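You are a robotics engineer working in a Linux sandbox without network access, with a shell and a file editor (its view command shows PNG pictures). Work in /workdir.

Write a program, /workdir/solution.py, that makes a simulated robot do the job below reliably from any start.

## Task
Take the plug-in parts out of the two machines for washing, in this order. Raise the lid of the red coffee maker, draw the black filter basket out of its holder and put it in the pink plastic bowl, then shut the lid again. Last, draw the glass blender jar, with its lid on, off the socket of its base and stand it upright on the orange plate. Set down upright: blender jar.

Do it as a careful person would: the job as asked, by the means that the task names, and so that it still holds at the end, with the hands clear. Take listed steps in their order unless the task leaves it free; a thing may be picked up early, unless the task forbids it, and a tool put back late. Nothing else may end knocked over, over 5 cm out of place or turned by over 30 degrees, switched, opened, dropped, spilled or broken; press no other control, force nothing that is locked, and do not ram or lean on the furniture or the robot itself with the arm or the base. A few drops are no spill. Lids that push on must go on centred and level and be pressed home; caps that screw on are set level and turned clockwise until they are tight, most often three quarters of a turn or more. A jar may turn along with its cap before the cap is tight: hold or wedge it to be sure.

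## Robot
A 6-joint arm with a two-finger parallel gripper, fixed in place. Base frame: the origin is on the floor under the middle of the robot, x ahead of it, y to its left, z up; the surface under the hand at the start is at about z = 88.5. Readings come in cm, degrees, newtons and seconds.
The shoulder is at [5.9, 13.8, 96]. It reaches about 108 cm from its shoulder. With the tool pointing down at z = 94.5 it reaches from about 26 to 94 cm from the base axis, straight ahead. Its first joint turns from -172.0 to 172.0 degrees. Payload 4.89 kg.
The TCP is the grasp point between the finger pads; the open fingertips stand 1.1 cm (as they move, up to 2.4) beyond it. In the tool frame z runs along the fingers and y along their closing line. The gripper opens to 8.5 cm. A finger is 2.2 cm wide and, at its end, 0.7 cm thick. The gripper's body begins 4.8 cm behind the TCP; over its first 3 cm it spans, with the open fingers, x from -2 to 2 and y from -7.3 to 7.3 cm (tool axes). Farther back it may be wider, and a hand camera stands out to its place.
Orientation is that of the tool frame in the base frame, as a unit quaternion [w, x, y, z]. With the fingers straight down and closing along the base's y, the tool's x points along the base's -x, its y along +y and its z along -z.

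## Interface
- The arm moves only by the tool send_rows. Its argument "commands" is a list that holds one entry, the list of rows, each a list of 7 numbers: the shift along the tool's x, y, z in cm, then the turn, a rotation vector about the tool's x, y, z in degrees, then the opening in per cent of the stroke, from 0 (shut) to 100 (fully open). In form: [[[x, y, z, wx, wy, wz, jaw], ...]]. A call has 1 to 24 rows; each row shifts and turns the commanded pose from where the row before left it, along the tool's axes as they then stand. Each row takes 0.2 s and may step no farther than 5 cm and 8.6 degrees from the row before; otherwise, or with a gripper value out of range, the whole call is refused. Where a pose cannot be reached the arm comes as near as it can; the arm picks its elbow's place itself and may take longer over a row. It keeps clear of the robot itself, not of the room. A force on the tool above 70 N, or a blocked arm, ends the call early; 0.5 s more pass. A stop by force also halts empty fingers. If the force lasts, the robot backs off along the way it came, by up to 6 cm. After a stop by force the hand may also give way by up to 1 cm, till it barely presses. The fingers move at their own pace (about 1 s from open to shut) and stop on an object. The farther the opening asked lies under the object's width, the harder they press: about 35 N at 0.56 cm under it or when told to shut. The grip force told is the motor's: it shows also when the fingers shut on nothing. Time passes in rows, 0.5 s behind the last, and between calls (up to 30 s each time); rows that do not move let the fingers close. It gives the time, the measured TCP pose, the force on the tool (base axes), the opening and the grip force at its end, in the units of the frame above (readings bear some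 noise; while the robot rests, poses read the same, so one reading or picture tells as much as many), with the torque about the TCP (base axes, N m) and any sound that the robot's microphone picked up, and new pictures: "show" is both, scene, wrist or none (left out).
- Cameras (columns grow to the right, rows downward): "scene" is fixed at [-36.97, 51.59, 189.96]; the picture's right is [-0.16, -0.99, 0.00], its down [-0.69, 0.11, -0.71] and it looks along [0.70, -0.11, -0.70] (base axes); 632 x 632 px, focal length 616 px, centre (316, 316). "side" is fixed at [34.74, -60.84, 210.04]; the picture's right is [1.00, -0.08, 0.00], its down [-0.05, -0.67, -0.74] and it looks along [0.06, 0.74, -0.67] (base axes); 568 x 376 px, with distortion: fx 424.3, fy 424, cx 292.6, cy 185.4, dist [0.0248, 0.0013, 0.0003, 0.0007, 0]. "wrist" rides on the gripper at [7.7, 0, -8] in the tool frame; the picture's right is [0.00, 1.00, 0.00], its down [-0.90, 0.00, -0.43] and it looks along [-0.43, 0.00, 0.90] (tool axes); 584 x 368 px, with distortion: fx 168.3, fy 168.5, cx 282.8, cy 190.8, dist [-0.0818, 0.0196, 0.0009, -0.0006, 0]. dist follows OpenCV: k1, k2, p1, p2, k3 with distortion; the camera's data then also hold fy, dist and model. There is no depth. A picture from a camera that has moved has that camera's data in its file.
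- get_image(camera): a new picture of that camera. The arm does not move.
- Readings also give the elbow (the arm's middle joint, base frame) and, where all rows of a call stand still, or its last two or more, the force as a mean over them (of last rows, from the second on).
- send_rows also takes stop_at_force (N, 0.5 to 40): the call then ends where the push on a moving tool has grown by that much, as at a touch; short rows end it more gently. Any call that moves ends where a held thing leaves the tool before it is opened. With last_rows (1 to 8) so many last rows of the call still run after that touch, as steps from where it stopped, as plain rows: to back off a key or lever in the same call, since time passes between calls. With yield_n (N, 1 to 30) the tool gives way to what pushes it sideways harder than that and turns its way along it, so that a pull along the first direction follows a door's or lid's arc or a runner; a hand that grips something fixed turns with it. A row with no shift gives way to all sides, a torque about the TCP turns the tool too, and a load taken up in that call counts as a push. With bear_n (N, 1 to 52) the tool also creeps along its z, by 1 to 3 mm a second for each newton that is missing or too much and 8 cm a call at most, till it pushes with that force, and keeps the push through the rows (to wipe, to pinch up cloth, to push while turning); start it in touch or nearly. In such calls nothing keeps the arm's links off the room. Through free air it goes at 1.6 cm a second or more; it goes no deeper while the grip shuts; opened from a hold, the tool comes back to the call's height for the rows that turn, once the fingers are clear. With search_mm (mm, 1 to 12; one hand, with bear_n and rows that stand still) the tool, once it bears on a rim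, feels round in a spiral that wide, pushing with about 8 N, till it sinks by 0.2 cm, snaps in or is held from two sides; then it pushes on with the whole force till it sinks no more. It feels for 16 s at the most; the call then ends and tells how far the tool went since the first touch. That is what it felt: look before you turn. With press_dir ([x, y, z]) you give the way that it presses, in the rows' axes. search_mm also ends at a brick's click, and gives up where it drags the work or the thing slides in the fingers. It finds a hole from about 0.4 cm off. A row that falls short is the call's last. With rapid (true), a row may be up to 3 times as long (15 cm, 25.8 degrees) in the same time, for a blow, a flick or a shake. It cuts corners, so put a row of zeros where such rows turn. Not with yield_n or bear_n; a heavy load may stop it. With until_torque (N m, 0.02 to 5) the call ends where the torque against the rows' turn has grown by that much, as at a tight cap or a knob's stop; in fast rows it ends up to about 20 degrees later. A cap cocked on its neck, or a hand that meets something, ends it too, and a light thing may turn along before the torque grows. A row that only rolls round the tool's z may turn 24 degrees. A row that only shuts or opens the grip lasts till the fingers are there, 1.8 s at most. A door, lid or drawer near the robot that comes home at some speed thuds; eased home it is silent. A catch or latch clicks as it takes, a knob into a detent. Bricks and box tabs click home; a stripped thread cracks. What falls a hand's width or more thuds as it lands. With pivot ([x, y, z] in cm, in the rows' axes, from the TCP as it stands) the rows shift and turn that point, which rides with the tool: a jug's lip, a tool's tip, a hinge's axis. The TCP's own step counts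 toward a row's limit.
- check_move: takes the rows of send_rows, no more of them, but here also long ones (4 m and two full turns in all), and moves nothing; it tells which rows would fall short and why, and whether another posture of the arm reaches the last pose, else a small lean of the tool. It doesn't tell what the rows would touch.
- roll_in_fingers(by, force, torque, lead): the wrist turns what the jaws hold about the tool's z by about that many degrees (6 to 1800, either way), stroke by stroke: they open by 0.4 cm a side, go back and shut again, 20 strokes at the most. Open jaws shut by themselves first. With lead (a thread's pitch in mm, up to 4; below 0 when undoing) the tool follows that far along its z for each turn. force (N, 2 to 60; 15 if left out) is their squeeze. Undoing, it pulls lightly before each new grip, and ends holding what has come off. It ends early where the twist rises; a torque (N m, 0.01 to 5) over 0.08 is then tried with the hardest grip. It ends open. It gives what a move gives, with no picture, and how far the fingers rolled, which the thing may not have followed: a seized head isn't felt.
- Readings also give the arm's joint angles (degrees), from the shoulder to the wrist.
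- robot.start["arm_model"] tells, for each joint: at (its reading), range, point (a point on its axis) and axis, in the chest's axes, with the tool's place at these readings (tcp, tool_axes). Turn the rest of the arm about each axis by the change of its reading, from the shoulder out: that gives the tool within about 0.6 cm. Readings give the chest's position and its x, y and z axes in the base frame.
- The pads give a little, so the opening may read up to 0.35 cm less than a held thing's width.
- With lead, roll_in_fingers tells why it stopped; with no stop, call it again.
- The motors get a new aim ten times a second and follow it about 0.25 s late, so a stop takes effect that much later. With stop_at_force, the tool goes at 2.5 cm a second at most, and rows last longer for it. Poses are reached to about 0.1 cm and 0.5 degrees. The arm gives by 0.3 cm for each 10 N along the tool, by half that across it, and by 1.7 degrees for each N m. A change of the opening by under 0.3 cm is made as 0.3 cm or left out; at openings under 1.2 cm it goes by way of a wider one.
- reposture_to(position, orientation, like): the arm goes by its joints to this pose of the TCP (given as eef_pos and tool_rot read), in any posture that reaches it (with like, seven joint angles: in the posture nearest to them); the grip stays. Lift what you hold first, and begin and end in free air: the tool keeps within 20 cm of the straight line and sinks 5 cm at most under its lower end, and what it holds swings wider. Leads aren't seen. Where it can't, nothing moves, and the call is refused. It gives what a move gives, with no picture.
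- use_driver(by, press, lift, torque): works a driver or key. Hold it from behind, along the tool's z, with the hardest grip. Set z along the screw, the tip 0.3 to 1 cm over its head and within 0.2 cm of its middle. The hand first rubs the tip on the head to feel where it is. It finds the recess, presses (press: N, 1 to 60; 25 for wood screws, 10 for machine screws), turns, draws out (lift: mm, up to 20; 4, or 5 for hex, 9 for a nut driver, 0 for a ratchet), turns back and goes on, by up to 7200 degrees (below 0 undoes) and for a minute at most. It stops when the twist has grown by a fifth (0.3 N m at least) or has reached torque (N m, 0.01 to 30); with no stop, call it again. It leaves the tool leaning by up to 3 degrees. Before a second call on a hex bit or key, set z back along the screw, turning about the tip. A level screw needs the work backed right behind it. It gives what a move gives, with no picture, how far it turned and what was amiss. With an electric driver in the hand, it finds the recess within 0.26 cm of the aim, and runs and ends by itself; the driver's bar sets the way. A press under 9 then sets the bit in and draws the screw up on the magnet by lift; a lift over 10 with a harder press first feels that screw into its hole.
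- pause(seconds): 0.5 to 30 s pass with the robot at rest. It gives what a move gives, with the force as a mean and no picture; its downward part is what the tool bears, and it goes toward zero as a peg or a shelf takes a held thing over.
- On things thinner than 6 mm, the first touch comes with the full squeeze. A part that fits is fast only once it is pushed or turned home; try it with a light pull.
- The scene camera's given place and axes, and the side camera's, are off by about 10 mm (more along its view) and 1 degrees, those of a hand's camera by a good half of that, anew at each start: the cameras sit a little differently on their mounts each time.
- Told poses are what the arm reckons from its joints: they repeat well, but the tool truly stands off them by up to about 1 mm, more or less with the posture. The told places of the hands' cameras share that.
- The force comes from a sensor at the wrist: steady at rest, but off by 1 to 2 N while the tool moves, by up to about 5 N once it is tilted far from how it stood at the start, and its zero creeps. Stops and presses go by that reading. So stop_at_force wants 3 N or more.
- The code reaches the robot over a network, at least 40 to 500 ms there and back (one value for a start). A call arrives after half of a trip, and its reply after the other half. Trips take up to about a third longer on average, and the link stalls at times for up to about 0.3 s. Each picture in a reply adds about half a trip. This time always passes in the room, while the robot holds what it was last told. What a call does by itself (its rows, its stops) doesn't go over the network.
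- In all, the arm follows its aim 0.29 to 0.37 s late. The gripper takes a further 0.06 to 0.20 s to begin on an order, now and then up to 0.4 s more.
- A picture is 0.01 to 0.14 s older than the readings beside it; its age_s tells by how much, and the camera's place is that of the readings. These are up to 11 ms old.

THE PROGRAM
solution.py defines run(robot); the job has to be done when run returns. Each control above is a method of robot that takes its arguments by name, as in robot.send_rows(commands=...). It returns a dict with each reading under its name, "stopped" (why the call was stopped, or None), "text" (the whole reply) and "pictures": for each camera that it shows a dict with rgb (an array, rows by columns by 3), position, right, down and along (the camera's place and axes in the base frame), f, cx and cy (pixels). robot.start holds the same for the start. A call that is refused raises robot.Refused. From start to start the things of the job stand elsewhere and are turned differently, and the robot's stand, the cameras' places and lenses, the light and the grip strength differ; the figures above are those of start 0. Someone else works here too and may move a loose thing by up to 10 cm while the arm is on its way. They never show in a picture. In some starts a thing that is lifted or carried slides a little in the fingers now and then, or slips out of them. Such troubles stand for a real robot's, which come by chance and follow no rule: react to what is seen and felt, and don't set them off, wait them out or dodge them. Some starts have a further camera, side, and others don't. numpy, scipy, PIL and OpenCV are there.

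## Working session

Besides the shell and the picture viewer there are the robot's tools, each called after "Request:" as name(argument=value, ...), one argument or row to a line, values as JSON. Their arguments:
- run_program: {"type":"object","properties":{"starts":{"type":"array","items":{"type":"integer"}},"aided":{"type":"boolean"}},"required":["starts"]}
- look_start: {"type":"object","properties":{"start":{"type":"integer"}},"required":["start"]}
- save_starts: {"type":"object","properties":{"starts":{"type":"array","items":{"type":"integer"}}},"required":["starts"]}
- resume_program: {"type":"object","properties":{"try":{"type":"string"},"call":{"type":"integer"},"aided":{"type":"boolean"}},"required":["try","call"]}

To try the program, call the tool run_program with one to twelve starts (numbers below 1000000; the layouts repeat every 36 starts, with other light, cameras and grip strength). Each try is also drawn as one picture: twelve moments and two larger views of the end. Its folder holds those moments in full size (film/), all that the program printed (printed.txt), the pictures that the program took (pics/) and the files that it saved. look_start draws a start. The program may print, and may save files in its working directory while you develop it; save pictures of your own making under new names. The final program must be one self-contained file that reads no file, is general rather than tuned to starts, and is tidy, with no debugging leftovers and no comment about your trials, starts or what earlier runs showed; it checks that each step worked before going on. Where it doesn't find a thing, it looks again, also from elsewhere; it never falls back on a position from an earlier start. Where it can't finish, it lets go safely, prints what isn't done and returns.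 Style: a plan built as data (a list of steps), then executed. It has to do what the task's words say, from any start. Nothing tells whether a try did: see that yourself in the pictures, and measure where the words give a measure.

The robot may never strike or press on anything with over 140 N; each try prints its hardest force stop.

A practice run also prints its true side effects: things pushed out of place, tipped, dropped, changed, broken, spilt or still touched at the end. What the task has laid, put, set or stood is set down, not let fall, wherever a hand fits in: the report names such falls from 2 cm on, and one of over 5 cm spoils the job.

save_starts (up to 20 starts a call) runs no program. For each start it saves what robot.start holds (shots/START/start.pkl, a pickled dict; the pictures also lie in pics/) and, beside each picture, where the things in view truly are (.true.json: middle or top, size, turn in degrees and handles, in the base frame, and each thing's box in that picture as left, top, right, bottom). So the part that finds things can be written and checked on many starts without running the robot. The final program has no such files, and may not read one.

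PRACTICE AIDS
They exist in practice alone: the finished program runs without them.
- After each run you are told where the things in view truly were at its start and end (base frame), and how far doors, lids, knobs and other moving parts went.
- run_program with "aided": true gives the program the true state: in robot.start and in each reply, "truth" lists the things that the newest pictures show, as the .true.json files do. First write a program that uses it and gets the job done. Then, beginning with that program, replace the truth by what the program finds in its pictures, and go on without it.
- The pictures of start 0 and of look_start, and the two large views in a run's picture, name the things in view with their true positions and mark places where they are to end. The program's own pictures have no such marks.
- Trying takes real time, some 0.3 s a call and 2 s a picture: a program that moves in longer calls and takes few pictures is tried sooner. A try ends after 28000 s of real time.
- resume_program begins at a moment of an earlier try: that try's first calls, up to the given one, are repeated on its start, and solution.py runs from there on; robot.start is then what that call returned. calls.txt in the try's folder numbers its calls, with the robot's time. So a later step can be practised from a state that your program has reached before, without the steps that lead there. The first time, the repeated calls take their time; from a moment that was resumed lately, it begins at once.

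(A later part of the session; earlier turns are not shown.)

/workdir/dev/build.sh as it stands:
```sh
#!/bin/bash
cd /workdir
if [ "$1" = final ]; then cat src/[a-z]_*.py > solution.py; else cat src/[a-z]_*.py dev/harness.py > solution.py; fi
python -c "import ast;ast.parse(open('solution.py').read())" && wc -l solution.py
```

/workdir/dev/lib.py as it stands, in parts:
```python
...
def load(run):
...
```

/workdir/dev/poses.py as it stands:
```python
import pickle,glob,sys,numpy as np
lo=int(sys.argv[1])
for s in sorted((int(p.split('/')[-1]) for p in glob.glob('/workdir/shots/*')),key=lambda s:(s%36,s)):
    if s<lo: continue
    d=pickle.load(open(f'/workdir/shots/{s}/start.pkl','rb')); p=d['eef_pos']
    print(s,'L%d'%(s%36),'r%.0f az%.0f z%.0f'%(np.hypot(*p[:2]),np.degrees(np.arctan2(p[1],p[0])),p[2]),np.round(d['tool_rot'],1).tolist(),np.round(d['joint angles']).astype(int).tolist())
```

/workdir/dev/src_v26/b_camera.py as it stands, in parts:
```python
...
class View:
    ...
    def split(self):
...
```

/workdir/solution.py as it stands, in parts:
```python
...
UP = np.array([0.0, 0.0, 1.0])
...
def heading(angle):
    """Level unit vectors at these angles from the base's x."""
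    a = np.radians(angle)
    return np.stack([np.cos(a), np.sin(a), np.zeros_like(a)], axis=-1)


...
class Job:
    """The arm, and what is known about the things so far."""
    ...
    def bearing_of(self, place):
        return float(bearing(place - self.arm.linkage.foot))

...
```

Request:
run_program(
  starts=[72011,72013,72015,72016,72018,72022,72025,72026,72029,72033,72038,72075],
)

```text
start 72011: the program ran to its end; ended at 244 s after 111 calls; force stops 0; side effects: none; picture: runs/033_start72011/film.png
truly, at the start (base frame, cm): coffee maker lid middle [85.6, -23.2, 120.2], turned to 8.8 degrees (shut 0.0, open 82.0); filter basket middle [82.5, -23.5, 113.0], turned -84.0 degrees; plastic bowl middle [48.0, -23.6, 91.8], turned 4.0 degrees; blender jar middle [88.4, 27.3, 113.8], turned 108.0 degrees; plastic plate middle [42.9, 7.4, 89.5], turned -73.0 degrees; crockery cupboard middle door middle [53.1, -13.7, 178.5], turned to 70.0 degrees (shut 0.0, open 100.0); coffee cup middle [78.8, 17.8, 158.8], turned -99.0 degrees
truly, at the end (base frame, cm): coffee maker lid middle [85.4, -23.2, 118.7], turned to -0.0 degrees (shut 0.0, open 82.0); filter basket middle [47.8, -23.6, 94.1], turned -84.0 degrees; plastic bowl middle [48.0, -23.6, 91.8], turned 4.0 degrees; blender jar middle [44.1, 9.3, 101.0], turned 73.0 degrees; plastic plate middle [42.9, 7.4, 89.5], turned -73.0 degrees; blender lid middle [43.5, 7.5, 113.6], turned -107.0 degrees; blender rotor middle [43.5, 7.5, 92.7], turned to 0.0 degrees (shut 0.0, open 360.0); coffee carafe middle [80.6, -20.8, 99.6], turned 122.0 degrees; coffee maker switch middle [73.6, -22.2, 90.3], slid to -0.0 (shut 0.0, open 0.3); moka pot top middle [88.2, 0.2, 102.9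], turned -30.0 degrees; coffee maker middle [84.5, -23.3, 103.3], turned -83.0 degrees
truly, parts that move: coffee maker lid turns from 0 (shut) to 82 (open) degrees: 8.8 at the start, -0 to 79.7 on the way, -0 at the end; crockery cupboard middle door turns from 0 (shut) to 100 (open) degrees: 70 at the start, 70 to 70 on the way, 70 at the end; microwave power dial turns from 0 (shut) to 140 (open) degrees: 0 at the start, 0 to 0 on the way, 0 at the end; microwave time dial turns from 0 (shut) to 240 (open) degrees: -0 at the start, -0 to -0 on the way, -0 at the end; blender dial turns from 0 (shut) to 120 (open) degrees: 0 at the start, 0 to 0 on the way, 0 at the end; blender rotor turns from 0 (shut) to 360 (open) degrees: 0 at the start, 0 to 0 on the way, 0 at the end; microwave door turns from 0 (shut) to 95 (open) degrees: 0 at the start, 0 to 0 on the way, 0 at the end; corner cupboard right door turns from 0 (shut) to 100 (open) degrees: 0 at the start, 0 to 0 on the way, 0 at the end
Done: bring the hand down to the counter
Done: find the machines, the bowl and the plate
Done: measure the coffee maker
Done: raise the coffee maker's lid
Done: put the filter basket in the bowl
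Done: shut the coffee maker's lid
Done: stand the blender jar on the plate

start 72013: the program ran to its end; ended at 250 s after 113 calls; force stops 0; side effects: none; picture: runs/033_start72013/film.png
truly, at the start (base frame, cm): coffee maker lid middle [85.6, -13.2, 120.2], turned to 8.8 degrees (shut 0.0, open 82.0); filter basket middle [82.5, -13.5, 113.0], turned -84.0 degrees; plastic bowl middle [61.1, 4.3, 91.8], turned 176.0 degrees; blender jar middle [88.4, 37.3, 113.8], turned 108.0 degrees; plastic plate middle [59.5, 35.9, 89.5], turned -94.0 degrees; crockery cupboard middle door middle [53.1, -3.7, 178.5], turned to 70.0 degrees (shut 0.0, open 100.0)
truly, at the end (base frame, cm): coffee maker lid middle [85.5, -13.1, 118.7], turned to -0.0 degrees (shut 0.0, open 82.0); filter basket middle [61.1, 4.3, 94.1], turned -84.0 degrees; plastic bowl middle [61.1, 4.3, 91.8], turned 176.0 degrees; blender jar middle [59.4, 38.1, 101.0], turned 113.0 degrees; plastic plate middle [59.5, 35.9, 89.5], turned -94.0 degrees; blender lid middle [60.2, 36.2, 113.6], turned -67.0 degrees; moka pot top middle [88.2, 10.2, 102.9], turned -30.0 degrees; blender rotor middle [60.1, 36.4, 92.7], turned to 0.0 degrees (shut 0.0, open 360.0); coffee carafe middle [80.7, -10.8, 99.6], turned 122.0 degrees; blender dial middle [81.8, 33.2, 94.9], turned to 0.0 degrees (shut 0.0, open 120.0); moka pot middle [86.5, 11.2, 92.5], turned -30.0 degrees; coffee maker switch middle [73.7, -12.1, 90.3], slid to -0.0 (shut 0.0, open 0.3); microwave power dial middle [72.5, 50.1, 106.3], turned to 0.0 degrees (shut 0.0, open 140.0); strainer middle [99.5, 7.1, 119.7], turned -90.0 degrees; strainer middle [99.6, 22.1, 119.1], turned -90.0 degrees; microwave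 time dial middle [72.5, 50.1, 100.0], turned to -0.0 degrees (shut 0.0, open 240.0)
truly, parts that move: coffee maker lid turns from 0 (shut) to 82 (open) degrees: 8.8 at the start, -0 to 79.1 on the way, -0 at the end; crockery cupboard middle door turns from 0 (shut) to 100 (open) degrees: 70 at the start, 70 to 70 on the way, 70 at the end; coffee maker switch slides from 0 (shut) to 3 (open) mm: -0 at the start, -0 to -0 on the way, -0 at the end; microwave power dial turns from 0 (shut) to 140 (open) degrees: 0 at the start, 0 to 0 on the way, 0 at the end; squeezer arm turns from 0 (shut) to 130 (open) degrees: 0 at the start, 0 to 0 on the way, 0 at the end; sandwich maker lid turns from 0 (shut) to 100 (open) degrees: -0 at the start, -0 to -0 on the way, -0 at the end; blender dial turns from 0 (shut) to 120 (open) degrees: 0 at the start, 0 to 0 on the way, 0 at the end; blender rotor turns from 0 (shut) to 360 (open) degrees: 0 at the start, 0 to 0 on the way, 0 at the end
Done: bring the hand down to the counter
Done: find the machines, the bowl and the plate
Done: measure the coffee maker
Done: raise the coffee maker's lid
Done: put the filter basket in the bowl
Done: shut the coffee maker's lid
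Done: stand the blender jar on the plate

start 72015: the program ran to its end; ended at 290 s after 114 calls; force stops 0; side effects: none; picture: runs/033_start72015/film.png
truly, at the start (base frame, cm): coffee maker lid middle [85.6, -13.2, 120.2], turned to 8.8 degrees (shut 0.0, open 82.0); filter basket middle [82.5, -13.5, 113.0], turned -84.0 degrees; plastic bowl middle [36.6, -27.7, 91.8], turned 91.0 degrees; blender jar middle [88.4, 37.3, 113.8], turned 108.0 degrees; plastic plate middle [43.4, -4.3, 89.5], turned 73.0 degrees
truly, at the end (base frame, cm): coffee maker lid middle [85.5, -13.1, 118.7], turned to -0.0 degrees (shut 0.0, open 82.0); filter basket middle [36.6, -27.6, 94.1], turned -82.0 degrees; plastic bowl middle [36.6, -27.7, 91.8], turned 91.0 degrees; blender jar middle [45.1, -2.8, 101.0], turned 52.0 degrees; plastic plate middle [43.4, -4.3, 89.5], turned 73.0 degrees; blender lid middle [43.9, -4.3, 113.6], turned -128.0 degrees; blender rotor middle [43.9, -4.3, 92.7], turned to 0.0 degrees (shut 0.0, open 360.0); coffee carafe middle [80.8, -10.7, 99.6], turned 121.0 degrees; coffee maker switch middle [73.7, -12.0, 90.3], slid to -0.0 (shut 0.0, open 0.3)
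truly, parts that move: coffee maker lid turns from 0 (shut) to 82 (open) degrees: 8.8 at the start, -0 to 79.1 on the way, -0 at the end; microwave power dial turns from 0 (shut) to 140 (open) degrees: 0 at the start, 0 to 0 on the way, 0 at the end; microwave time dial turns from 0 (shut) to 240 (open) degrees: -0 at the start, -0 to -0 on the way, -0 at the end; coffee maker switch slides from 0 (shut) to 3 (open) mm: -0 at the start, -0 to -0 on the way, -0 at the end; squeezer arm turns from 0 (shut) to 130 (open) degrees: 0 at the start, 0 to 0 on the way, 0 at the end; cutlery chest upper drawer slides from 0 (shut) to 380 (open) mm: 0 at the start, 0 to 0 on the way, 0 at the end; blender rotor turns from 0 (shut) to 360 (open) degrees: 0 at the start, 0 to 0 on the way, 0 at the end; blender dial turns from 0 (shut) to 120 (open) degrees: 0 at the start, 0 to 0 on the way, 0 at the end
Done: bring the hand down to the counter
Done: find the machines, the bowl and the plate
Done: measure the coffee maker
Done: raise the coffee maker's lid
Done: put the filter basket in the bowl
Done: shut the coffee maker's lid
Done: stand the blender jar on the plate

start 72016: the program ran to its end; ended at 239 s after 111 calls; force stops 0; side effects: none; picture: runs/033_start72016/film.png
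truly, at the start (base frame, cm): coffee maker lid middle [85.6, -13.2, 120.2], turned to 8.8 degrees (shut 0.0, open 82.0); filter basket middle [82.5, -13.5, 113.0], turned -84.0 degrees; plastic bowl middle [55.6, -17.0, 91.8], turned 36.0 degrees; blender jar middle [88.4, 37.3, 113.8], turned 108.0 degrees; plastic plate middle [38.9, 25.0, 89.5], turned 5.0 degrees; crockery cupboard middle door middle [53.1, -3.7, 178.5], turned to 70.0 degrees (shut 0.0, open 100.0)
truly, at the end (base frame, cm): coffee maker lid middle [85.5, -13.2, 118.7], turned to -0.0 degrees (shut 0.0, open 82.0); filter basket middle [55.8, -17.0, 94.1], turned -83.0 degrees; plastic bowl middle [55.6, -17.0, 91.8], turned 36.0 degrees; blender jar middle [39.4, 26.9, 101.0], turned 100.0 degrees; plastic plate middle [38.9, 25.0, 89.5], turned 5.0 degrees; blender lid middle [39.7, 25.1, 113.6], turned -80.0 degrees; blender rotor middle [39.7, 25.1, 92.7], turned to 0.0 degrees (shut 0.0, open 360.0); moka pot top middle [88.2, 10.2, 102.9], turned -30.0 degrees; coffee carafe middle [80.7, -10.8, 99.6], turned 121.0 degrees; blender dial middle [81.8, 33.2, 94.9], turned to 0.0 degrees (shut 0.0, open 120.0); coffee maker switch middle [73.7, -12.1, 90.3], slid to -0.0 (shut 0.0, open 0.3); moka pot middle [86.5, 11.2, 92.5], turned -30.0 degrees
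truly, parts that move: coffee maker lid turns from 0 (shut) to 82 (open) degrees: 8.8 at the start, -0 to 80 on the way, -0 at the end; crockery cupboard middle door turns from 0 (shut) to 100 (open) degrees: 70 at the start, 70 to 70 on the way, 70 at the end; microwave power dial turns from 0 (shut) to 140 (open) degrees: 0 at the start, 0 to 0 on the way, 0 at the end; coffee maker switch slides from 0 (shut) to 3 (open) mm: -0 at the start, -0 to -0 on the way, -0 at the end; squeezer arm turns from 0 (shut) to 130 (open) degrees: 0 at the start, 0 to 0 on the way, 0 at the end; sandwich maker lid turns from 0 (shut) to 100 (open) degrees: -0 at the start, -0 to -0 on the way, -0 at the end; microwave time dial turns from 0 (shut) to 240 (open) degrees: -0 at the start, -0 to -0 on the way, -0 at the end; microwave door turns from 0 (shut) to 95 (open) degrees: 0 at the start, 0 to 0 on the way, 0 at the end
Done: bring the hand down to the counter
Done: find the machines, the bowl and the plate
Done: measure the coffee maker
Done: raise the coffee maker's lid
Done: put the filter basket in the bowl
Done: shut the coffee maker's lid
Done: stand the blender jar on the plate

start 72018: the program ran to its end; ended at 237 s after 113 calls; force stops 0; side effects: none; picture: runs/033_start72018/film.png
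truly, at the start (base frame, cm): coffee maker lid middle [90.6, -18.2, 120.2], turned to 8.8 degrees (shut 0.0, open 82.0); filter basket middle [87.5, -18.5, 113.0], turned -84.0 degrees; plastic bowl middle [62.7, -16.2, 91.8], turned 12.0 degrees; blender jar middle [93.4, 32.3, 113.8], turned 108.0 degrees; plastic plate middle [52.4, 10.2, 89.5], turned 143.0 degrees; crockery cupboard middle door middle [58.1, -8.7, 178.5], turned to 70.0 degrees (shut 0.0, open 100.0)
truly, at the end (base frame, cm): coffee maker lid middle [90.4, -18.2, 118.7], turned to -0.0 degrees (shut 0.0, open 82.0); filter basket middle [62.3, -16.2, 94.1], turned -83.0 degrees; plastic bowl middle [62.6, -16.2, 91.8], turned 12.0 degrees; blender jar middle [52.9, 12.1, 101.0], turned 78.0 degrees; plastic plate middle [52.4, 10.2, 89.5], turned 143.0 degrees; blender lid middle [52.5, 10.2, 113.6], turned -102.0 degrees; blender rotor middle [52.6, 10.2, 92.7], turned to 0.0 degrees (shut 0.0, open 360.0); coffee carafe middle [85.6, -15.8, 99.6], turned 122.0 degrees; coffee maker switch middle [78.6, -17.2, 90.3], slid to -0.0 (shut 0.0, open 0.3); moka pot top middle [93.2, 5.2, 102.9], turned -30.0 degrees; coffee maker middle [89.5, -18.3, 103.3], turned -83.0 degrees
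truly, parts that move: coffee maker lid turns from 0 (shut) to 82 (open) degrees: 8.8 at the start, -0 to 79.3 on the way, -0 at the end; crockery cupboard middle door turns from 0 (shut) to 100 (open) degrees: 70 at the start, 70 to 70 on the way, 70 at the end; microwave power dial turns from 0 (shut) to 140 (open) degrees: 0 at the start, 0 to 0 on the way, 0 at the end; coffee maker switch slides from 0 (shut) to 3 (open) mm: -0 at the start, -0 to -0 on the way, -0 at the end; squeezer arm turns from 0 (shut) to 130 (open) degrees: 0 at the start, 0 to 0 on the way, 0 at the end; blender dial turns from 0 (shut) to 120 (open) degrees: 0 at the start, 0 to 0 on the way, 0 at the end; blender rotor turns from 0 (shut) to 360 (open) degrees: 0 at the start, 0 to 0 on the way, 0 at the end; microwave time dial turns from 0 (shut) to 240 (open) degrees: -0 at the start, -0 to -0 on the way, -0 at the end
Done: bring the hand down to the counter
Done: find the machines, the bowl and the plate
Done: measure the coffee maker
Done: raise the coffee maker's lid
Done: put the filter basket in the bowl
Done: shut the coffee maker's lid
Done: stand the blender jar on the plate

start 72022: the program ran to its end; ended at 247 s after 113 calls; force stops 0; side effects: none; picture: runs/033_start72022/film.png
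truly, at the start (base frame, cm): coffee maker lid middle [85.6, -18.2, 120.2], turned to 8.8 degrees (shut 0.0, open 82.0); filter basket middle [82.5, -18.5, 113.0], turned -84.0 degrees; plastic bowl middle [42.2, -4.0, 91.8], turned -56.0 degrees; blender jar middle [88.4, 32.3, 113.8], turned 108.0 degrees; plastic plate middle [45.1, 21.8, 89.5], turned -92.0 degrees; crockery cupboard middle door middle [53.1, -8.7, 178.5], turned to 70.0 degrees (shut 0.0, open 100.0)
truly, at the end (base frame, cm): coffee maker lid middle [85.5, -18.3, 118.7], turned to -0.0 degrees (shut 0.0, open 82.0); filter basket middle [42.3, -3.9, 94.1], turned -43.0 degrees; plastic bowl middle [42.2, -4.0, 91.8], turned -56.0 degrees; blender jar middle [45.6, 23.7, 101.0], turned 82.0 degrees; plastic plate middle [45.1, 21.8, 89.5], turned -92.0 degrees; blender lid middle [45.3, 21.8, 113.6], turned -98.0 degrees; blender rotor middle [45.4, 21.8, 92.7], turned to 0.0 degrees (shut 0.0, open 360.0); moka pot top middle [88.2, 5.2, 102.9], turned -30.0 degrees; coffee carafe middle [80.8, -15.8, 99.6], turned 121.0 degrees; coffee maker switch middle [73.7, -17.0, 90.3], slid to -0.0 (shut 0.0, open 0.3); moka pot middle [86.5, 6.2, 92.5], turned -30.0 degrees; blender dial middle [81.8, 28.2, 94.9], turned to 0.0 degrees (shut 0.0, open 120.0)
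truly, parts that move: coffee maker lid turns from 0 (shut) to 82 (open) degrees: 8.8 at the start, -0 to 79.9 on the way, -0 at the end; crockery cupboard middle door turns from 0 (shut) to 100 (open) degrees: 70 at the start, 70 to 70 on the way, 70 at the end; microwave power dial turns from 0 (shut) to 140 (open) degrees: 0 at the start, 0 to 0 on the way, 0 at the end; microwave time dial turns from 0 (shut) to 240 (open) degrees: -0 at the start, -0 to -0 on the way, -0 at the end; microwave door turns from 0 (shut) to 95 (open) degrees: 0 at the start, 0 to 0 on the way, 0 at the end; coffee maker switch slides from 0 (shut) to 3 (open) mm: -0 at the start, -0 to -0 on the way, -0 at the end; squeezer arm turns from 0 (shut) to 130 (open) degrees: 0 at the start, 0 to 0 on the way, 0 at the end; sandwich maker lid turns from 0 (shut) to 100 (open) degrees: -0 at the start, -0 to -0 on the way, -0 at the end
Done: bring the hand down to the counter
Done: find the machines, the bowl and the plate
Done: measure the coffee maker
Done: raise the coffee maker's lid
Done: put the filter basket in the bowl
Done: shut the coffee maker's lid
Done: stand the blender jar on the plate

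start 72025: the program ran to its end; ended at 7 s after 5 calls; force stops 0; side effects: none; picture: runs/033_start72025/film.png
truly, at the start (base frame, cm): coffee maker lid middle [85.6, -23.2, 120.2], turned to 8.8 degrees (shut 0.0, open 82.0); filter basket middle [82.5, -23.5, 113.0], turned -84.0 degrees; plastic bowl middle [37.4, -7.8, 91.8], turned 161.0 degrees; blender jar middle [88.4, 27.3, 113.8], turned 108.0 degrees; plastic plate middle [56.0, 22.4, 89.5], turned 73.0 degrees
truly, at the end (base frame, cm): coffee maker lid middle [85.6, -23.2, 120.2], turned to 8.8 degrees (shut 0.0, open 82.0); filter basket middle [82.5, -23.5, 113.0], turned -84.0 degrees; plastic bowl middle [37.4, -7.8, 91.8], turned 161.0 degrees; blender jar middle [88.4, 27.3, 113.8], turned 108.0 degrees; plastic plate middle [56.0, 22.4, 89.5], turned 73.0 degrees
truly, parts that move: coffee maker lid turns from 0 (shut) to 82 (open) degrees: 8.8 at the start, 8.8 to 8.8 on the way, 8.8 at the end
bring the hand down to the counter: the arm fell short of its goal
bring the hand down to the counter: the arm fell short of its goal
Not done: bring the hand down to the counter; find the machines, the bowl and the plate; measure the coffee maker; raise the coffee maker's lid; put the filter basket in the bowl; shut the coffee maker's lid; stand the blender jar on the plate

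start 72026: the program ran to its end; ended at 241 s after 113 calls; force stops 0; side effects: none; picture: runs/033_start72026/film.png
truly, at the start (base frame, cm): coffee maker lid middle [90.6, -13.2, 120.2], turned to 8.8 degrees (shut 0.0, open 82.0); filter basket middle [87.5, -13.5, 113.0], turned -84.0 degrees; plastic bowl middle [56.1, -22.8, 91.8], turned 106.0 degrees; blender jar middle [93.4, 37.3, 113.8], turned 108.0 degrees; plastic plate middle [57.4, 14.4, 89.5], turned 171.0 degrees
truly, at the end (base frame, cm): coffee maker lid middle [90.3, -13.2, 118.7], turned to -0.0 degrees (shut 0.0, open 82.0); filter basket middle [56.1, -22.9, 94.1], turned -83.0 degrees; plastic bowl middle [56.1, -22.8, 91.8], turned 105.0 degrees; blender jar middle [57.3, 16.0, 101.0], turned 92.0 degrees; plastic plate middle [57.4, 14.4, 89.5], turned 171.0 degrees; blender lid middle [57.4, 14.1, 113.6], turned -88.0 degrees; blender rotor middle [57.4, 14.2, 92.7], turned to 0.0 degrees (shut 0.0, open 360.0); coffee carafe middle [85.6, -10.9, 99.6], turned 122.0 degrees; coffee maker middle [89.5, -13.3, 103.3], turned -83.0 degrees; moka pot top middle [93.2, 10.2, 102.9], turned -30.0 degrees
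truly, parts that move: coffee maker lid turns from 0 (shut) to 82 (open) degrees: 8.8 at the start, -0 to 79.2 on the way, -0 at the end; microwave power dial turns from 0 (shut) to 140 (open) degrees: 0 at the start, 0 to 0 on the way, 0 at the end; coffee maker switch slides from 0 (shut) to 3 (open) mm: -0 at the start, -0 to -0 on the way, -0 at the end; squeezer arm turns from 0 (shut) to 130 (open) degrees: 0 at the start, 0 to 0 on the way, 0 at the end; sandwich maker lid turns from 0 (shut) to 100 (open) degrees: -0 at the start, -0 to -0 on the way, -0 at the end; cutlery chest upper drawer slides from 0 (shut) to 380 (open) mm: 0 at the start, 0 to 0 on the way, 0 at the end; blender dial turns from 0 (shut) to 120 (open) degrees: 0 at the start, 0 to 0 on the way, 0 at the end; blender rotor turns from 0 (shut) to 360 (open) degrees: 0 at the start, 0 to 0 on the way, 0 at the end
Done: bring the hand down to the counter
Done: find the machines, the bowl and the plate
Done: measure the coffee maker
Done: raise the coffee maker's lid
Done: put the filter basket in the bowl
Done: shut the coffee maker's lid
Done: stand the blender jar on the plate

start 72029: the program ran to its end; ended at 264 s after 113 calls; force stops 0; side effects: none; picture: runs/033_start72029/film.png
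truly, at the start (base frame, cm): coffee maker lid middle [80.6, -23.2, 120.2], turned to 8.8 degrees (shut 0.0, open 82.0); filter basket middle [77.5, -23.5, 113.0], turned -84.0 degrees; plastic bowl middle [36.5, -32.5, 91.8], turned 168.0 degrees; blender jar middle [83.4, 27.3, 113.8], turned 108.0 degrees; plastic plate middle [44.7, 1.1, 89.5], turned 31.0 degrees; microwave power dial middle [67.5, 40.1, 106.3], turned to 0.0 degrees (shut 0.0, open 140.0); microwave time dial middle [67.5, 40.1, 100.0], turned to -0.0 degrees (shut 0.0, open 240.0); microwave door middle [55.6, 57.3, 102.5], turned to 0.0 degrees (shut 0.0, open 95.0)
truly, at the end (base frame, cm): coffee maker lid middle [80.5, -23.2, 118.7], turned to -0.0 degrees (shut 0.0, open 82.0); filter basket middle [36.6, -32.4, 94.1], turned -83.0 degrees; plastic bowl middle [36.5, -32.4, 91.8], turned 168.0 degrees; blender jar middle [46.1, 2.8, 101.0], turned 60.0 degrees; plastic plate middle [44.7, 1.1, 89.5], turned 31.0 degrees; blender lid middle [45.2, 1.2, 113.6], turned -120.0 degrees; coffee carafe middle [75.8, -20.8, 99.6], turned 121.0 degrees; blender rotor middle [45.2, 1.2, 92.7], turned to 0.0 degrees (shut 0.0, open 360.0); coffee maker switch middle [68.7, -22.0, 90.3], slid to -0.0 (shut 0.0, open 0.3); coffee maker middle [79.7, -23.3, 103.3], turned -84.0 degrees; moka pot top middle [83.2, 0.2, 102.9], turned -30.0 degrees
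truly, parts that move: coffee maker lid turns from 0 (shut) to 82 (open) degrees: 8.8 at the start, -0 to 78.9 on the way, -0 at the end; microwave power dial turns from 0 (shut) to 140 (open) degrees: 0 at the start, 0 to 0 on the way, 0 at the end; microwave time dial turns from 0 (shut) to 240 (open) degrees: -0 at the start, -0 to -0 on the way, -0 at the end; microwave door turns from 0 (shut) to 95 (open) degrees: 0 at the start, 0 to 0 on the way, 0 at the end; microwave stop button slides from 0 (shut) to 3 (open) mm: -0 at the start, -0 to -0 on the way, -0 at the end; microwave start button slides from 0 (shut) to 3 (open) mm: -0 at the start, -0 to -0 on the way, -0 at the end; blender dial turns from 0 (shut) to 120 (open) degrees: 0 at the start, 0 to 0 on the way, 0 at the end; blender rotor turns from 0 (shut) to 360 (open) degrees: 0 at the start, 0 to 0 on the way, 0 at the end
Done: bring the hand down to the counter
Done: find the machines, the bowl and the plate
Done: measure the coffee maker
Done: raise the coffee maker's lid
Done: put the filter basket in the bowl
Done: shut the coffee maker's lid
Done: stand the blender jar on the plate

start 72033: the program ran to its end; ended at 246 s after 113 calls; force stops 0; side effects: none; picture: runs/033_start72033/film.png
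truly, at the start (base frame, cm): coffee maker lid middle [80.6, -18.2, 120.2], turned to 8.8 degrees (shut 0.0, open 82.0); filter basket middle [77.5, -18.5, 113.0], turned -84.0 degrees; plastic bowl middle [37.1, -11.8, 91.8], turned 97.0 degrees; blender jar middle [83.4, 32.3, 113.8], turned 108.0 degrees; plastic plate middle [43.8, 26.2, 89.5], turned 81.0 degrees; moka pot top middle [83.2, 5.2, 102.9], turned -30.0 degrees; moka pot middle [81.5, 6.2, 92.5], turned -30.0 degrees; coffee carafe middle [75.8, -15.8, 99.6], turned 121.0 degrees; blender dial middle [76.8, 28.2, 94.9], turned to 0.0 degrees (shut 0.0, open 120.0); coffee maker switch middle [68.8, -17.0, 90.3], slid to -0.0 (shut 0.0, open 0.3); coffee maker middle [79.7, -18.3, 103.3], turned -84.0 degrees; strainer middle [94.5, 2.1, 119.7], turned -90.0 degrees; blender base middle [84.0, 30.5, 95.8], turned -72.0 degrees; strainer middle [94.6, 17.1, 119.1], turned -90.0 degrees; blender lid middle [84.0, 30.5, 126.4], turned -72.0 degrees; microwave power dial middle [67.5, 45.1, 106.3], turned to 0.0 degrees (shut 0.0, open 140.0)
truly, at the end (base frame, cm): coffee maker lid middle [80.4, -18.2, 118.7], turned to -0.0 degrees (shut 0.0, open 82.0); filter basket middle [37.2, -11.7, 94.1], turned -43.0 degrees; plastic bowl middle [37.1, -11.8, 91.8], turned 97.0 degrees; blender jar middle [44.1, 28.0, 101.0], turned 93.0 degrees; plastic plate middle [43.8, 26.2, 89.5], turned 81.0 degrees; blender lid middle [44.2, 26.2, 113.6], turned -87.0 degrees; blender rotor middle [44.2, 26.2, 92.7], turned to 0.0 degrees (shut 0.0, open 360.0); moka pot top middle [83.2, 5.2, 102.9], turned -30.0 degrees; blender dial middle [76.8, 28.2, 94.9], turned to 0.0 degrees (shut 0.0, open 120.0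); microwave power dial middle [67.5, 45.1, 106.3], turned to 0.0 degrees (shut 0.0, open 140.0); moka pot middle [81.5, 6.2, 92.5], turned -30.0 degrees; coffee carafe middle [75.7, -15.8, 99.6], turned 121.0 degrees; strainer middle [94.6, 17.1, 119.1], turned -90.0 degrees; microwave time dial middle [67.5, 45.1, 100.0], turned to -0.0 degrees (shut 0.0, open 240.0); strainer middle [94.5, 2.1, 119.7], turned -90.0 degrees; coffee maker switch middle [68.7, -17.1, 90.3], slid to -0.0 (shut 0.0, open 0.3)
truly, parts that move: coffee maker lid turns from 0 (shut) to 82 (open) degrees: 8.8 at the start, -0 to 79.8 on the way, -0 at the end; blender dial turns from 0 (shut) to 120 (open) degrees: 0 at the start, 0 to 0 on the way, 0 at the end; coffee maker switch slides from 0 (shut) to 3 (open) mm: -0 at the start, -0 to -0 on the way, -0 at the end; microwave power dial turns from 0 (shut) to 140 (open) degrees: 0 at the start, 0 to 0 on the way, 0 at the end; microwave time dial turns from 0 (shut) to 240 (open) degrees: -0 at the start, -0 to -0 on the way, -0 at the end; microwave door turns from 0 (shut) to 95 (open) degrees: 0 at the start, 0 to 0 on the way, 0 at the end; microwave start button slides from 0 (shut) to 3 (open) mm: -0 at the start, -0 to -0 on the way, -0 at the end; microwave stop button slides from 0 (shut) to 3 (open) mm: -0 at the start, -0 to -0 on the way, -0 at the end
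Done: bring the hand down to the counter
Done: find the machines, the bowl and the plate
Done: measure the coffee maker
Done: raise the coffee maker's lid
Done: put the filter basket in the bowl
Done: shut the coffee maker's lid
Done: stand the blender jar on the plate

start 72038: the program ran to its end; ended at 280 s after 113 calls; force stops 0; side effects: none; picture: runs/033_start72038/film.png
truly, at the start (base frame, cm): coffee maker lid middle [73.4, 47.7, 120.2], turned to 8.8 degrees (shut 0.0, open 82.0); filter basket middle [71.4, 45.2, 113.0], turned -39.0 degrees; plastic bowl middle [39.5, 13.2, 91.8], turned -20.0 degrees; blender jar middle [39.7, 85.3, 113.8], turned 153.0 degrees; plastic plate middle [18.7, 41.5, 89.5], turned -45.0 degrees
truly, at the end (base frame, cm): coffee maker lid middle [73.2, 47.5, 118.7], turned to -0.0 degrees (shut 0.0, open 82.0); filter basket middle [39.5, 13.3, 94.1], turned 3.0 degrees; plastic bowl middle [39.5, 13.2, 91.8], turned -20.0 degrees; blender jar middle [18.3, 43.2, 101.0], turned 129.0 degrees; plastic plate middle [18.7, 41.5, 89.5], turned -45.0 degrees; blender lid middle [19.4, 41.7, 113.6], turned -51.0 degrees; blender rotor middle [19.4, 41.7, 92.7], turned to 0.0 degrees (shut 0.0, open 360.0); coffee carafe middle [68.2, 45.8, 99.6], turned 167.0 degrees; moka pot top middle [58.7, 66.1, 102.9], turned 15.0 degrees; coffee maker switch middle [64.2, 39.9, 90.3], slid to -0.0 (shut 0.0, open 0.3); moka pot middle [56.8, 65.5, 92.5], turned 15.0 degrees
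truly, parts that move: coffee maker lid turns from 0 (shut) to 82 (open) degrees: 8.8 at the start, -0 to 79 on the way, -0 at the end; coffee maker switch slides from 0 (shut) to 3 (open) mm: -0 at the start, -0 to -0 on the way, -0 at the end; squeezer arm turns from 0 (shut) to 130 (open) degrees: 0 at the start, 0 to 0 on the way, 0 at the end; sandwich maker lid turns from 0 (shut) to 100 (open) degrees: -0 at the start, -0 to -0 on the way, -0 at the end; cutlery chest upper drawer slides from 0 (shut) to 380 (open) mm: 0 at the start, 0 to 0 on the way, 0 at the end; microwave power dial turns from 0 (shut) to 140 (open) degrees: 0 at the start, 0 to 0 on the way, 0 at the end; microwave time dial turns from 0 (shut) to 240 (open) degrees: -0 at the start, -0 to -0 on the way, -0 at the end; blender rotor turns from 0 (shut) to 360 (open) degrees: 0 at the start, 0 to 0 on the way, 0 at the end
Done: bring the hand down to the counter
Done: find the machines, the bowl and the plate
Done: measure the coffee maker
Done: raise the coffee maker's lid
Done: put the filter basket in the bowl
Done: shut the coffee maker's lid
Done: stand the blender jar on the plate

start 72075: the program ran to its end; ended at 276 s after 113 calls; force stops 0; side effects: none; picture: runs/033_start72075/film.png
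truly, at the start (base frame, cm): coffee maker lid middle [76.9, 44.1, 120.2], turned to 8.8 degrees (shut 0.0, open 82.0); filter basket middle [74.9, 41.7, 113.0], turned -39.0 degrees; plastic bowl middle [54.0, 11.0, 91.8], turned -103.0 degrees; blender jar middle [43.3, 81.8, 113.8], turned 153.0 degrees; plastic plate middle [21.6, 55.2, 89.5], turned -5.0 degrees
truly, at the end (base frame, cm): coffee maker lid middle [76.8, 43.9, 118.7], turned to -0.0 degrees (shut 0.0, open 82.0); filter basket middle [54.1, 11.1, 94.1], turned -36.0 degrees; plastic bowl middle [54.0, 11.0, 91.8], turned -103.0 degrees; blender jar middle [20.0, 56.1, 101.0], turned 158.0 degrees; plastic plate middle [21.6, 55.2, 89.5], turned -5.0 degrees; blender lid middle [21.8, 55.4, 113.6], turned -22.0 degrees; blender rotor middle [21.7, 55.4, 92.7], turned to 0.0 degrees (shut 0.0, open 360.0); moka pot top middle [62.2, 62.5, 102.9], turned 15.0 degrees; coffee carafe middle [71.7, 42.2, 99.6], turned 167.0 degrees; blender dial middle [41.5, 74.2, 94.9], turned to 0.0 degrees (shut 0.0, open 120.0); moka pot middle [60.3, 62.0, 92.5], turned 15.0 degrees; microwave power dial middle [22.9, 79.7, 106.3], turned to 0.0 degrees (shut 0.0, open 140.0); coffee maker switch middle [67.7, 36.3, 90.3], slid to -0.0 (shut 0.0, open 0.3); strainer middle [72.4, 68.3, 119.7], turned -45.0 degrees
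truly, parts that move: coffee maker lid turns from 0 (shut) to 82 (open) degrees: 8.8 at the start, -0 to 79.4 on the way, -0 at the end; coffee maker switch slides from 0 (shut) to 3 (open) mm: -0 at the start, -0 to -0 on the way, -0 at the end; squeezer arm turns from 0 (shut) to 130 (open) degrees: 0 at the start, 0 to 0 on the way, 0 at the end; sandwich maker lid turns from 0 (shut) to 100 (open) degrees: -0 at the start, -0 to -0 on the way, -0 at the end; cutlery chest upper drawer slides from 0 (shut) to 380 (open) mm: 0 at the start, 0 to 0 on the way, 0 at the end; microwave power dial turns from 0 (shut) to 140 (open) degrees: 0 at the start, 0 to 0 on the way, 0 at the end; microwave time dial turns from 0 (shut) to 240 (open) degrees: -0 at the start, -0 to -0 on the way, -0 at the end; microwave start button slides from 0 (shut) to 3 (open) mm: -0 at the start, -0 to -0 on the way, -0 at the end
Done: bring the hand down to the counter
Done: find the machines, the bowl and the plate
Done: measure the coffee maker
Done: raise the coffee maker's lid
Done: put the filter basket in the bowl
Done: shut the coffee maker's lid
Done: stand the blender jar on the plate
```

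Request:
save_starts(
  starts=[72025],
)

```text
shots/72025: start.pkl, pics/000_scene.true.json, pics/000_wrist.true.json, pics/000_side.true.json
```

```bash
cd /workdir; dev/py poses.py 70000; cat runs/033_start72025/calls.txt; dev/build.sh
```

```text
72025 L25 r39 az-53 z147 [0.0, 0.0, 1.0, 0.0] [-83, 3, 0, 29, 32, 90, -83]
1 1.2 s send_rows
2 2.6 s send_rows
3 4.4 s send_rows
4 5.6 s send_rows
5 7.3 s send_rows
1233 solution.py
```

Request:
run_program(
  starts=[72025],
)

```text
start 72025: the program ran to its end; ended at 7 s after 5 calls; force stops 0; side effects: none; picture: runs/035_start72025/film.png
truly, at the start (base frame, cm): coffee maker lid middle [85.6, -23.2, 120.2], turned to 8.8 degrees (shut 0.0, open 82.0); filter basket middle [82.5, -23.5, 113.0], turned -84.0 degrees; plastic bowl middle [37.4, -7.8, 91.8], turned 161.0 degrees; blender jar middle [88.4, 27.3, 113.8], turned 108.0 degrees; plastic plate middle [56.0, 22.4, 89.5], turned 73.0 degrees
truly, at the end (base frame, cm): coffee maker lid middle [85.6, -23.2, 120.2], turned to 8.8 degrees (shut 0.0, open 82.0); filter basket middle [82.5, -23.5, 113.0], turned -84.0 degrees; plastic bowl middle [37.4, -7.8, 91.8], turned 161.0 degrees; blender jar middle [88.4, 27.3, 113.8], turned 108.0 degrees; plastic plate middle [56.0, 22.4, 89.5], turned 73.0 degrees
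truly, parts that move: coffee maker lid turns from 0 (shut) to 82 (open) degrees: 8.8 at the start, 8.8 to 8.8 on the way, 8.8 at the end
bring the hand down to the counter: the arm fell short of its goal
bring the hand down to the counter: the arm fell short of its goal
Not done: bring the hand down to the counter; find the machines, the bowl and the plate; measure the coffee maker; raise the coffee maker's lid; put the filter basket in the bowl; shut the coffee maker's lid; stand the blender jar on the plate
```

```bash
cd /workdir; cut -c1-300 runs/035_start72025/trace.txt; grep -h "robot's body" runs/*/trace.txt | grep -o "q\[[^]]*\]" | sort | uniq -c | sort -rn | head -20; cat > /tmp/q.py <<'EOF'
import glob,re,numpy as np
Q=[]
for f in glob.glob('/workdir/runs/*/trace.txt'):
    for l in open(f):
        m=re.search(r'q\[([-\d ]+)\]',l)
        if m and 'out of reach' not in l: Q.append([int(x) for x in m.group(1).split()])
Q=np.array([q for q in Q if len(q)==6])
for a in range(-115,-55,5):
    s=Q[(Q[:,0]>=a)&(Q[:,0]<a+5)]
    if len(s): print(a,len(s),'lowest q2 reached',s[np.argmin(s[:,1])][:3])
EOF
python /tmp/q.py
```

```text
1 1s move<come_down p[23.4 -30.94 140.64] F[0.1 0.1 0.5] M[-0.01 0.01 0.01] w8.53 q[-83 -8 55 47 90 -83]   
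2 3s move<come_down p[23.39 -31.03 137.06] F[0.4 0.1 0.7] M[-0.03 0.06 0.02] w8.53 q[-83 -11 64 53 90 -83]   out of reach approached as far as the arm can: row 2 (row 2: the arm would meet the robot's body; short by 3.3 cm and 0.0 degrees)
3 4s move<free_hand p[23.39 -31.03 137.06] F[0.33 -0.05 0.53] M[0.0 0.06 0.02] w8.53 q[-83 -11 64 53 90 -83] feel6  
4 6s move<come_down p[23.39 -31.03 137.06] F[0.5 0.0 0.6] M[-0.02 0.07 0.02] w8.53 q[-83 -11 64 53 90 -83]   out of reach approached as far as the arm can: row 1 (row 1: the arm would meet the robot's body; short by 2.1 cm and 0.0 degrees)
5 7s move<free_hand p[23.39 -31.03 137.06] F[0.29 -0.04 0.52] M[-0.02 0.03 0.02] w8.53 q[-83 -11 64 53 90 -83] feel6  
      5 q[-114 -3 86 80 60 -6]
      2 q[95 -8 125 173 137 114]
      2 q[32 -24 108 108 81 -22]
      2 q[-83 -11 64 53 90 -83]
      1 q[96 -8 129 170 128 28]
      1 q[95 -8 129 170 127 28]
      1 q[95 -8 128 169 127 28]
      1 q[94 -8 128 169 126 27]
      1 q[93 -9 126 174 134 109]
      1 q[92 -9 126 175 132 105]
      1 q[33 -24 108 108 81 -22]
      1 q[32 -24 108 107 81 -22]
      1 q[-110 -28 108 100 39 -65]
      1 q[-109 -27 108 102 39 -64]
      1 q[-109 -27 108 102 39 -63]
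      1 q[-109 -27 108 101 39 -64]
      1 q[-109 -26 107 100 39 -66]
-115 2 lowest q2 reached [-114   -1  108]
-110 20 lowest q2 reached [-110  -28  108]
-105 7 lowest q2 reached [-104  -11  109]
-100 68 lowest q2 reached [-98 -14 108]
-95 68 lowest q2 reached [-93 -19 111]
-90 35 lowest q2 reached [-86 -18 101]
-85 141 lowest q2 reached [-85 -25 105]
-80 75 lowest q2 reached [-80 -25 116]
-75 31 lowest q2 reached [-73 -22  99]
-70 155 lowest q2 reached [-68 -33 131]
-65 124 lowest q2 reached [-65 -34 116]
-60 46 lowest q2 reached [-56 -31 132]
```

```bash
cd /workdir; cat > /tmp/q.py <<'EOF'
from lib import *
import json
from PIL import Image
for s in (72025,74,75,9,2,0,14,7,12,36,20,3636,3674,29,10):
    d=pickle.load(open(f'/workdir/shots/{s}/start.pkl','rb')); P=d['pictures']
    print(s,{k:np.round(v['position']).astype(int).tolist() for k,v in P.items() if k!='wrist'},end=' | ')
print()
d=pickle.load(open('/workdir/shots/72025/start.pkl','rb')); print(list(d.keys())); print(d['elbow'],d['chest position'])
ims=[np.array(Image.open(f).convert('RGB')) for f in sorted(glob.glob('/workdir/shots/72025/pics/*.png'))]
ims=[cv2.resize(i,None,fx=420/i.shape[0],fy=420/i.shape[0]) for i in ims]
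Image.fromarray(np.hstack(ims)).save('/workdir/dev/m1.png')
EOF
dev/py /tmp/q.py; grep -l "robot's body" runs/*/trace.txt | tr '\n' ' '
```

```text
72025 {'scene': [-9, -63, 157], 'side': [56, -93, 141]} | 74 {'scene': [35, -62, 208], 'side': [101, -24, 152]} | 75 {'scene': [41, -85, 168], 'side': [29, -27, 195]} | 9 {'scene': [-50, -45, 159], 'side': [48, 33, 196]} | 2 {'scene': [37, -69, 205], 'side': [141, -33, 171]} | 0 {'scene': [-37, 52, 190], 'side': [35, -61, 210]} | 14 {'scene': [7, -60, 179], 'side': [62, -93, 155]} | 7 {'scene': [-28, -73, 193], 'side': [57, -100, 142]} | 12 {'scene': [44, 34, 215], 'side': [-19, -70, 201]} | 36 {'scene': [46, -32, 190], 'side': [54, -121, 181]} | 20 {'scene': [-37, -80, 144], 'side': [-101, -116, 159]} | 3636 {'scene': [44, -38, 183], 'side': [107, -25, 156]} | 3674 {'scene': [34, -51, 153], 'side': [100, -23, 153]} | 29 {'scene': [5, -63, 188], 'side': [-57, -70, 164]} | 10 {'scene': [-60, -99, 209], 'side': [-10, -57, 173]} | 
['stopped', 'text', 't', 'eef_pos', 'tool_rot', 'wrist_force', 'moment', 'width', 'finger_force', 'joint angles', 'elbow', 'chest position', 'chest axes', 'pictures', 'arm_model']
[6.9, -2.01, 138.4] [0.0, -0.0, 96.0]
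runs/013_start0/trace.txt runs/021_start2/trace.txt runs/021_start9/trace.txt runs/023_start2/trace.txt runs/023_start9/trace.txt runs/024_start45/trace.txt runs/026_start38/trace.txt runs/026_start45/trace.txt runs/027_start38/trace.txt runs/027_start45/trace.txt runs/035_start72025/trace.txt 
```

View /workdir/dev/m1.png

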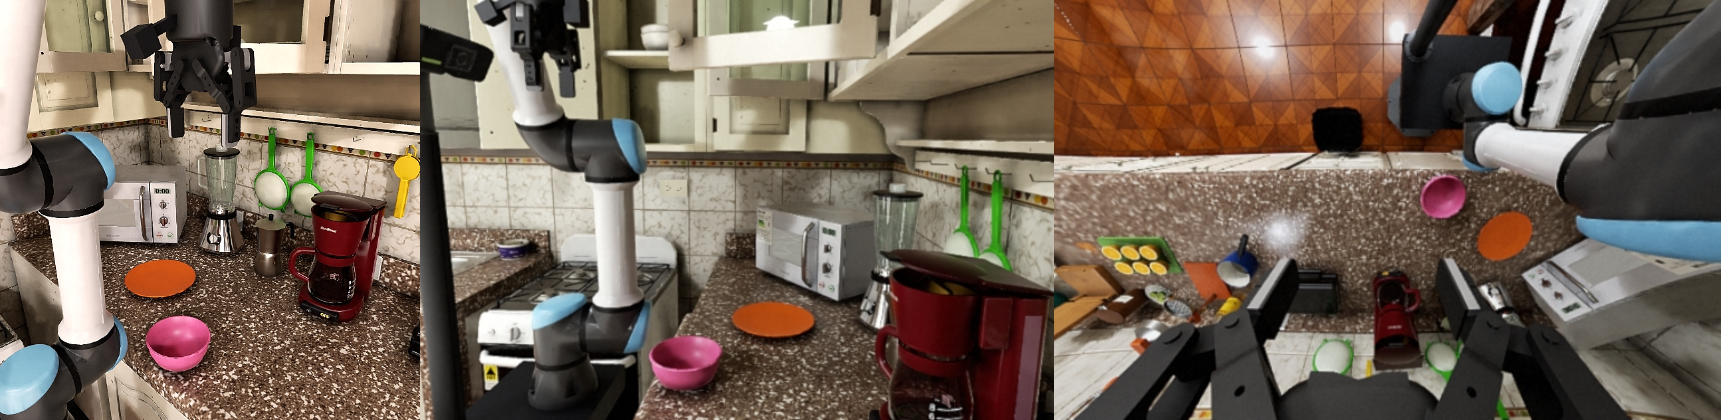

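```bash
cd /workdir; cat src/[a-z]_*.py > solution.py; cat >> solution.py <<'EOF'

def run(robot):
    job = Job(robot); arm = job.arm
    def check(shift):
        R = arm.pose.axes.T
        rows = [[*map(float, R @ shift), 0., 0., 0., 100.], [*map(float, R @ ((118 - arm.pose.place[2]) * UP)), 0., 0., 0., 100.]]
        return robot.check_move(commands=[rows])
    az = job.bearing_of(arm.pose.place)
    for s in (0, 6):
        r = check(s * heading(az - 45 * np.sign(az))); print(s, {k: v for k, v in r.items() if k != 'pictures'})
    for d in (0, 45, 90):
        print(d, ['body' in check(s * heading(az - d * np.sign(az)))['text'] for s in range(9)])
EOF
```

```text
(no output)
```

Request:
run_program(
  starts=[72025,74],
)

```text
start 72025: the program ran to its end; ended at 9 s after 29 calls; force stops 0; side effects: none; picture: runs/036_start72025/film.png
truly, at the start (base frame, cm): coffee maker lid middle [85.6, -23.2, 120.2], turned to 8.8 degrees (shut 0.0, open 82.0); filter basket middle [82.5, -23.5, 113.0], turned -84.0 degrees; plastic bowl middle [37.4, -7.8, 91.8], turned 161.0 degrees; blender jar middle [88.4, 27.3, 113.8], turned 108.0 degrees; plastic plate middle [56.0, 22.4, 89.5], turned 73.0 degrees
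truly, at the end (base frame, cm): coffee maker lid middle [85.6, -23.2, 120.2], turned to 8.8 degrees (shut 0.0, open 82.0); filter basket middle [82.5, -23.5, 113.0], turned -84.0 degrees; plastic bowl middle [37.4, -7.8, 91.8], turned 161.0 degrees; blender jar middle [88.4, 27.3, 113.8], turned 108.0 degrees; plastic plate middle [56.0, 22.4, 89.5], turned 73.0 degrees
truly, parts that move: coffee maker lid turns from 0 (shut) to 82 (open) degrees: 8.8 at the start, 8.8 to 8.8 on the way, 8.8 at the end
0 {'stopped': None, 'text': "would fall short: row 2 (row 2: the arm would meet the robot's body; short by 19.0 cm and 0.0 degrees; another posture of the arm reaches the last pose)", 'would fall short': "row 2 (row 2: the arm would meet the robot's body; short by 19.0 cm and 0.0 degrees; another posture of the arm reaches the last pose)"}
6 {'stopped': None, 'text': 'every row is in reach', 'every row is in reach': ''}
0 [True, False, False, False, False, False, False, False, False]
45 [True, False, False, False, False, False, False, False, False]
90 [True, False, False, False, False, False, False, False, False]

start 74: the program ran to its end; ended at 2 s after 29 calls; force stops 0; side effects: none; picture: runs/036_start74/film.png
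truly, at the start (base frame, cm): coffee maker lid middle [73.4, 47.7, 120.2], turned to 8.8 degrees (shut 0.0, open 82.0); filter basket middle [71.4, 45.2, 113.0], turned -39.0 degrees; plastic bowl middle [39.5, 13.2, 91.8], turned -20.0 degrees; blender jar middle [39.7, 85.3, 113.8], turned 153.0 degrees; plastic plate middle [18.7, 41.5, 89.5], turned -45.0 degrees
truly, at the end (base frame, cm): coffee maker lid middle [73.4, 47.7, 120.2], turned to 8.8 degrees (shut 0.0, open 82.0); filter basket middle [71.4, 45.2, 113.0], turned -39.0 degrees; plastic bowl middle [39.5, 13.2, 91.8], turned -20.0 degrees; blender jar middle [39.7, 85.3, 113.8], turned 153.0 degrees; plastic plate middle [18.7, 41.5, 89.5], turned -45.0 degrees
truly, parts that move: coffee maker lid turns from 0 (shut) to 82 (open) degrees: 8.8 at the start, 8.8 to 8.8 on the way, 8.8 at the end
0 {'stopped': None, 'text': "would fall short: row 2 (row 2: the arm would meet the robot's body; short by 5.8 cm and 0.0 degrees; no clear posture reaches the last pose from here; it does with the tool turned by [-15.0, 0.0, 0.0] degrees about the base axes)", 'would fall short': "row 2 (row 2: the arm would meet the robot's body; short by 5.8 cm and 0.0 degrees; no clear posture reaches the last pose from here; it does with the tool turned by [-15.0, 0.0, 0.0] degrees about the base axes)"}
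6 {'stopped': None, 'text': 'every row is in reach', 'every row is in reach': ''}
0 [True, True, False, False, False, False, False, False, False]
45 [True, True, False, False, False, False, False, False, False]
90 [True, True, True, True, True, True, True, True, True]
```

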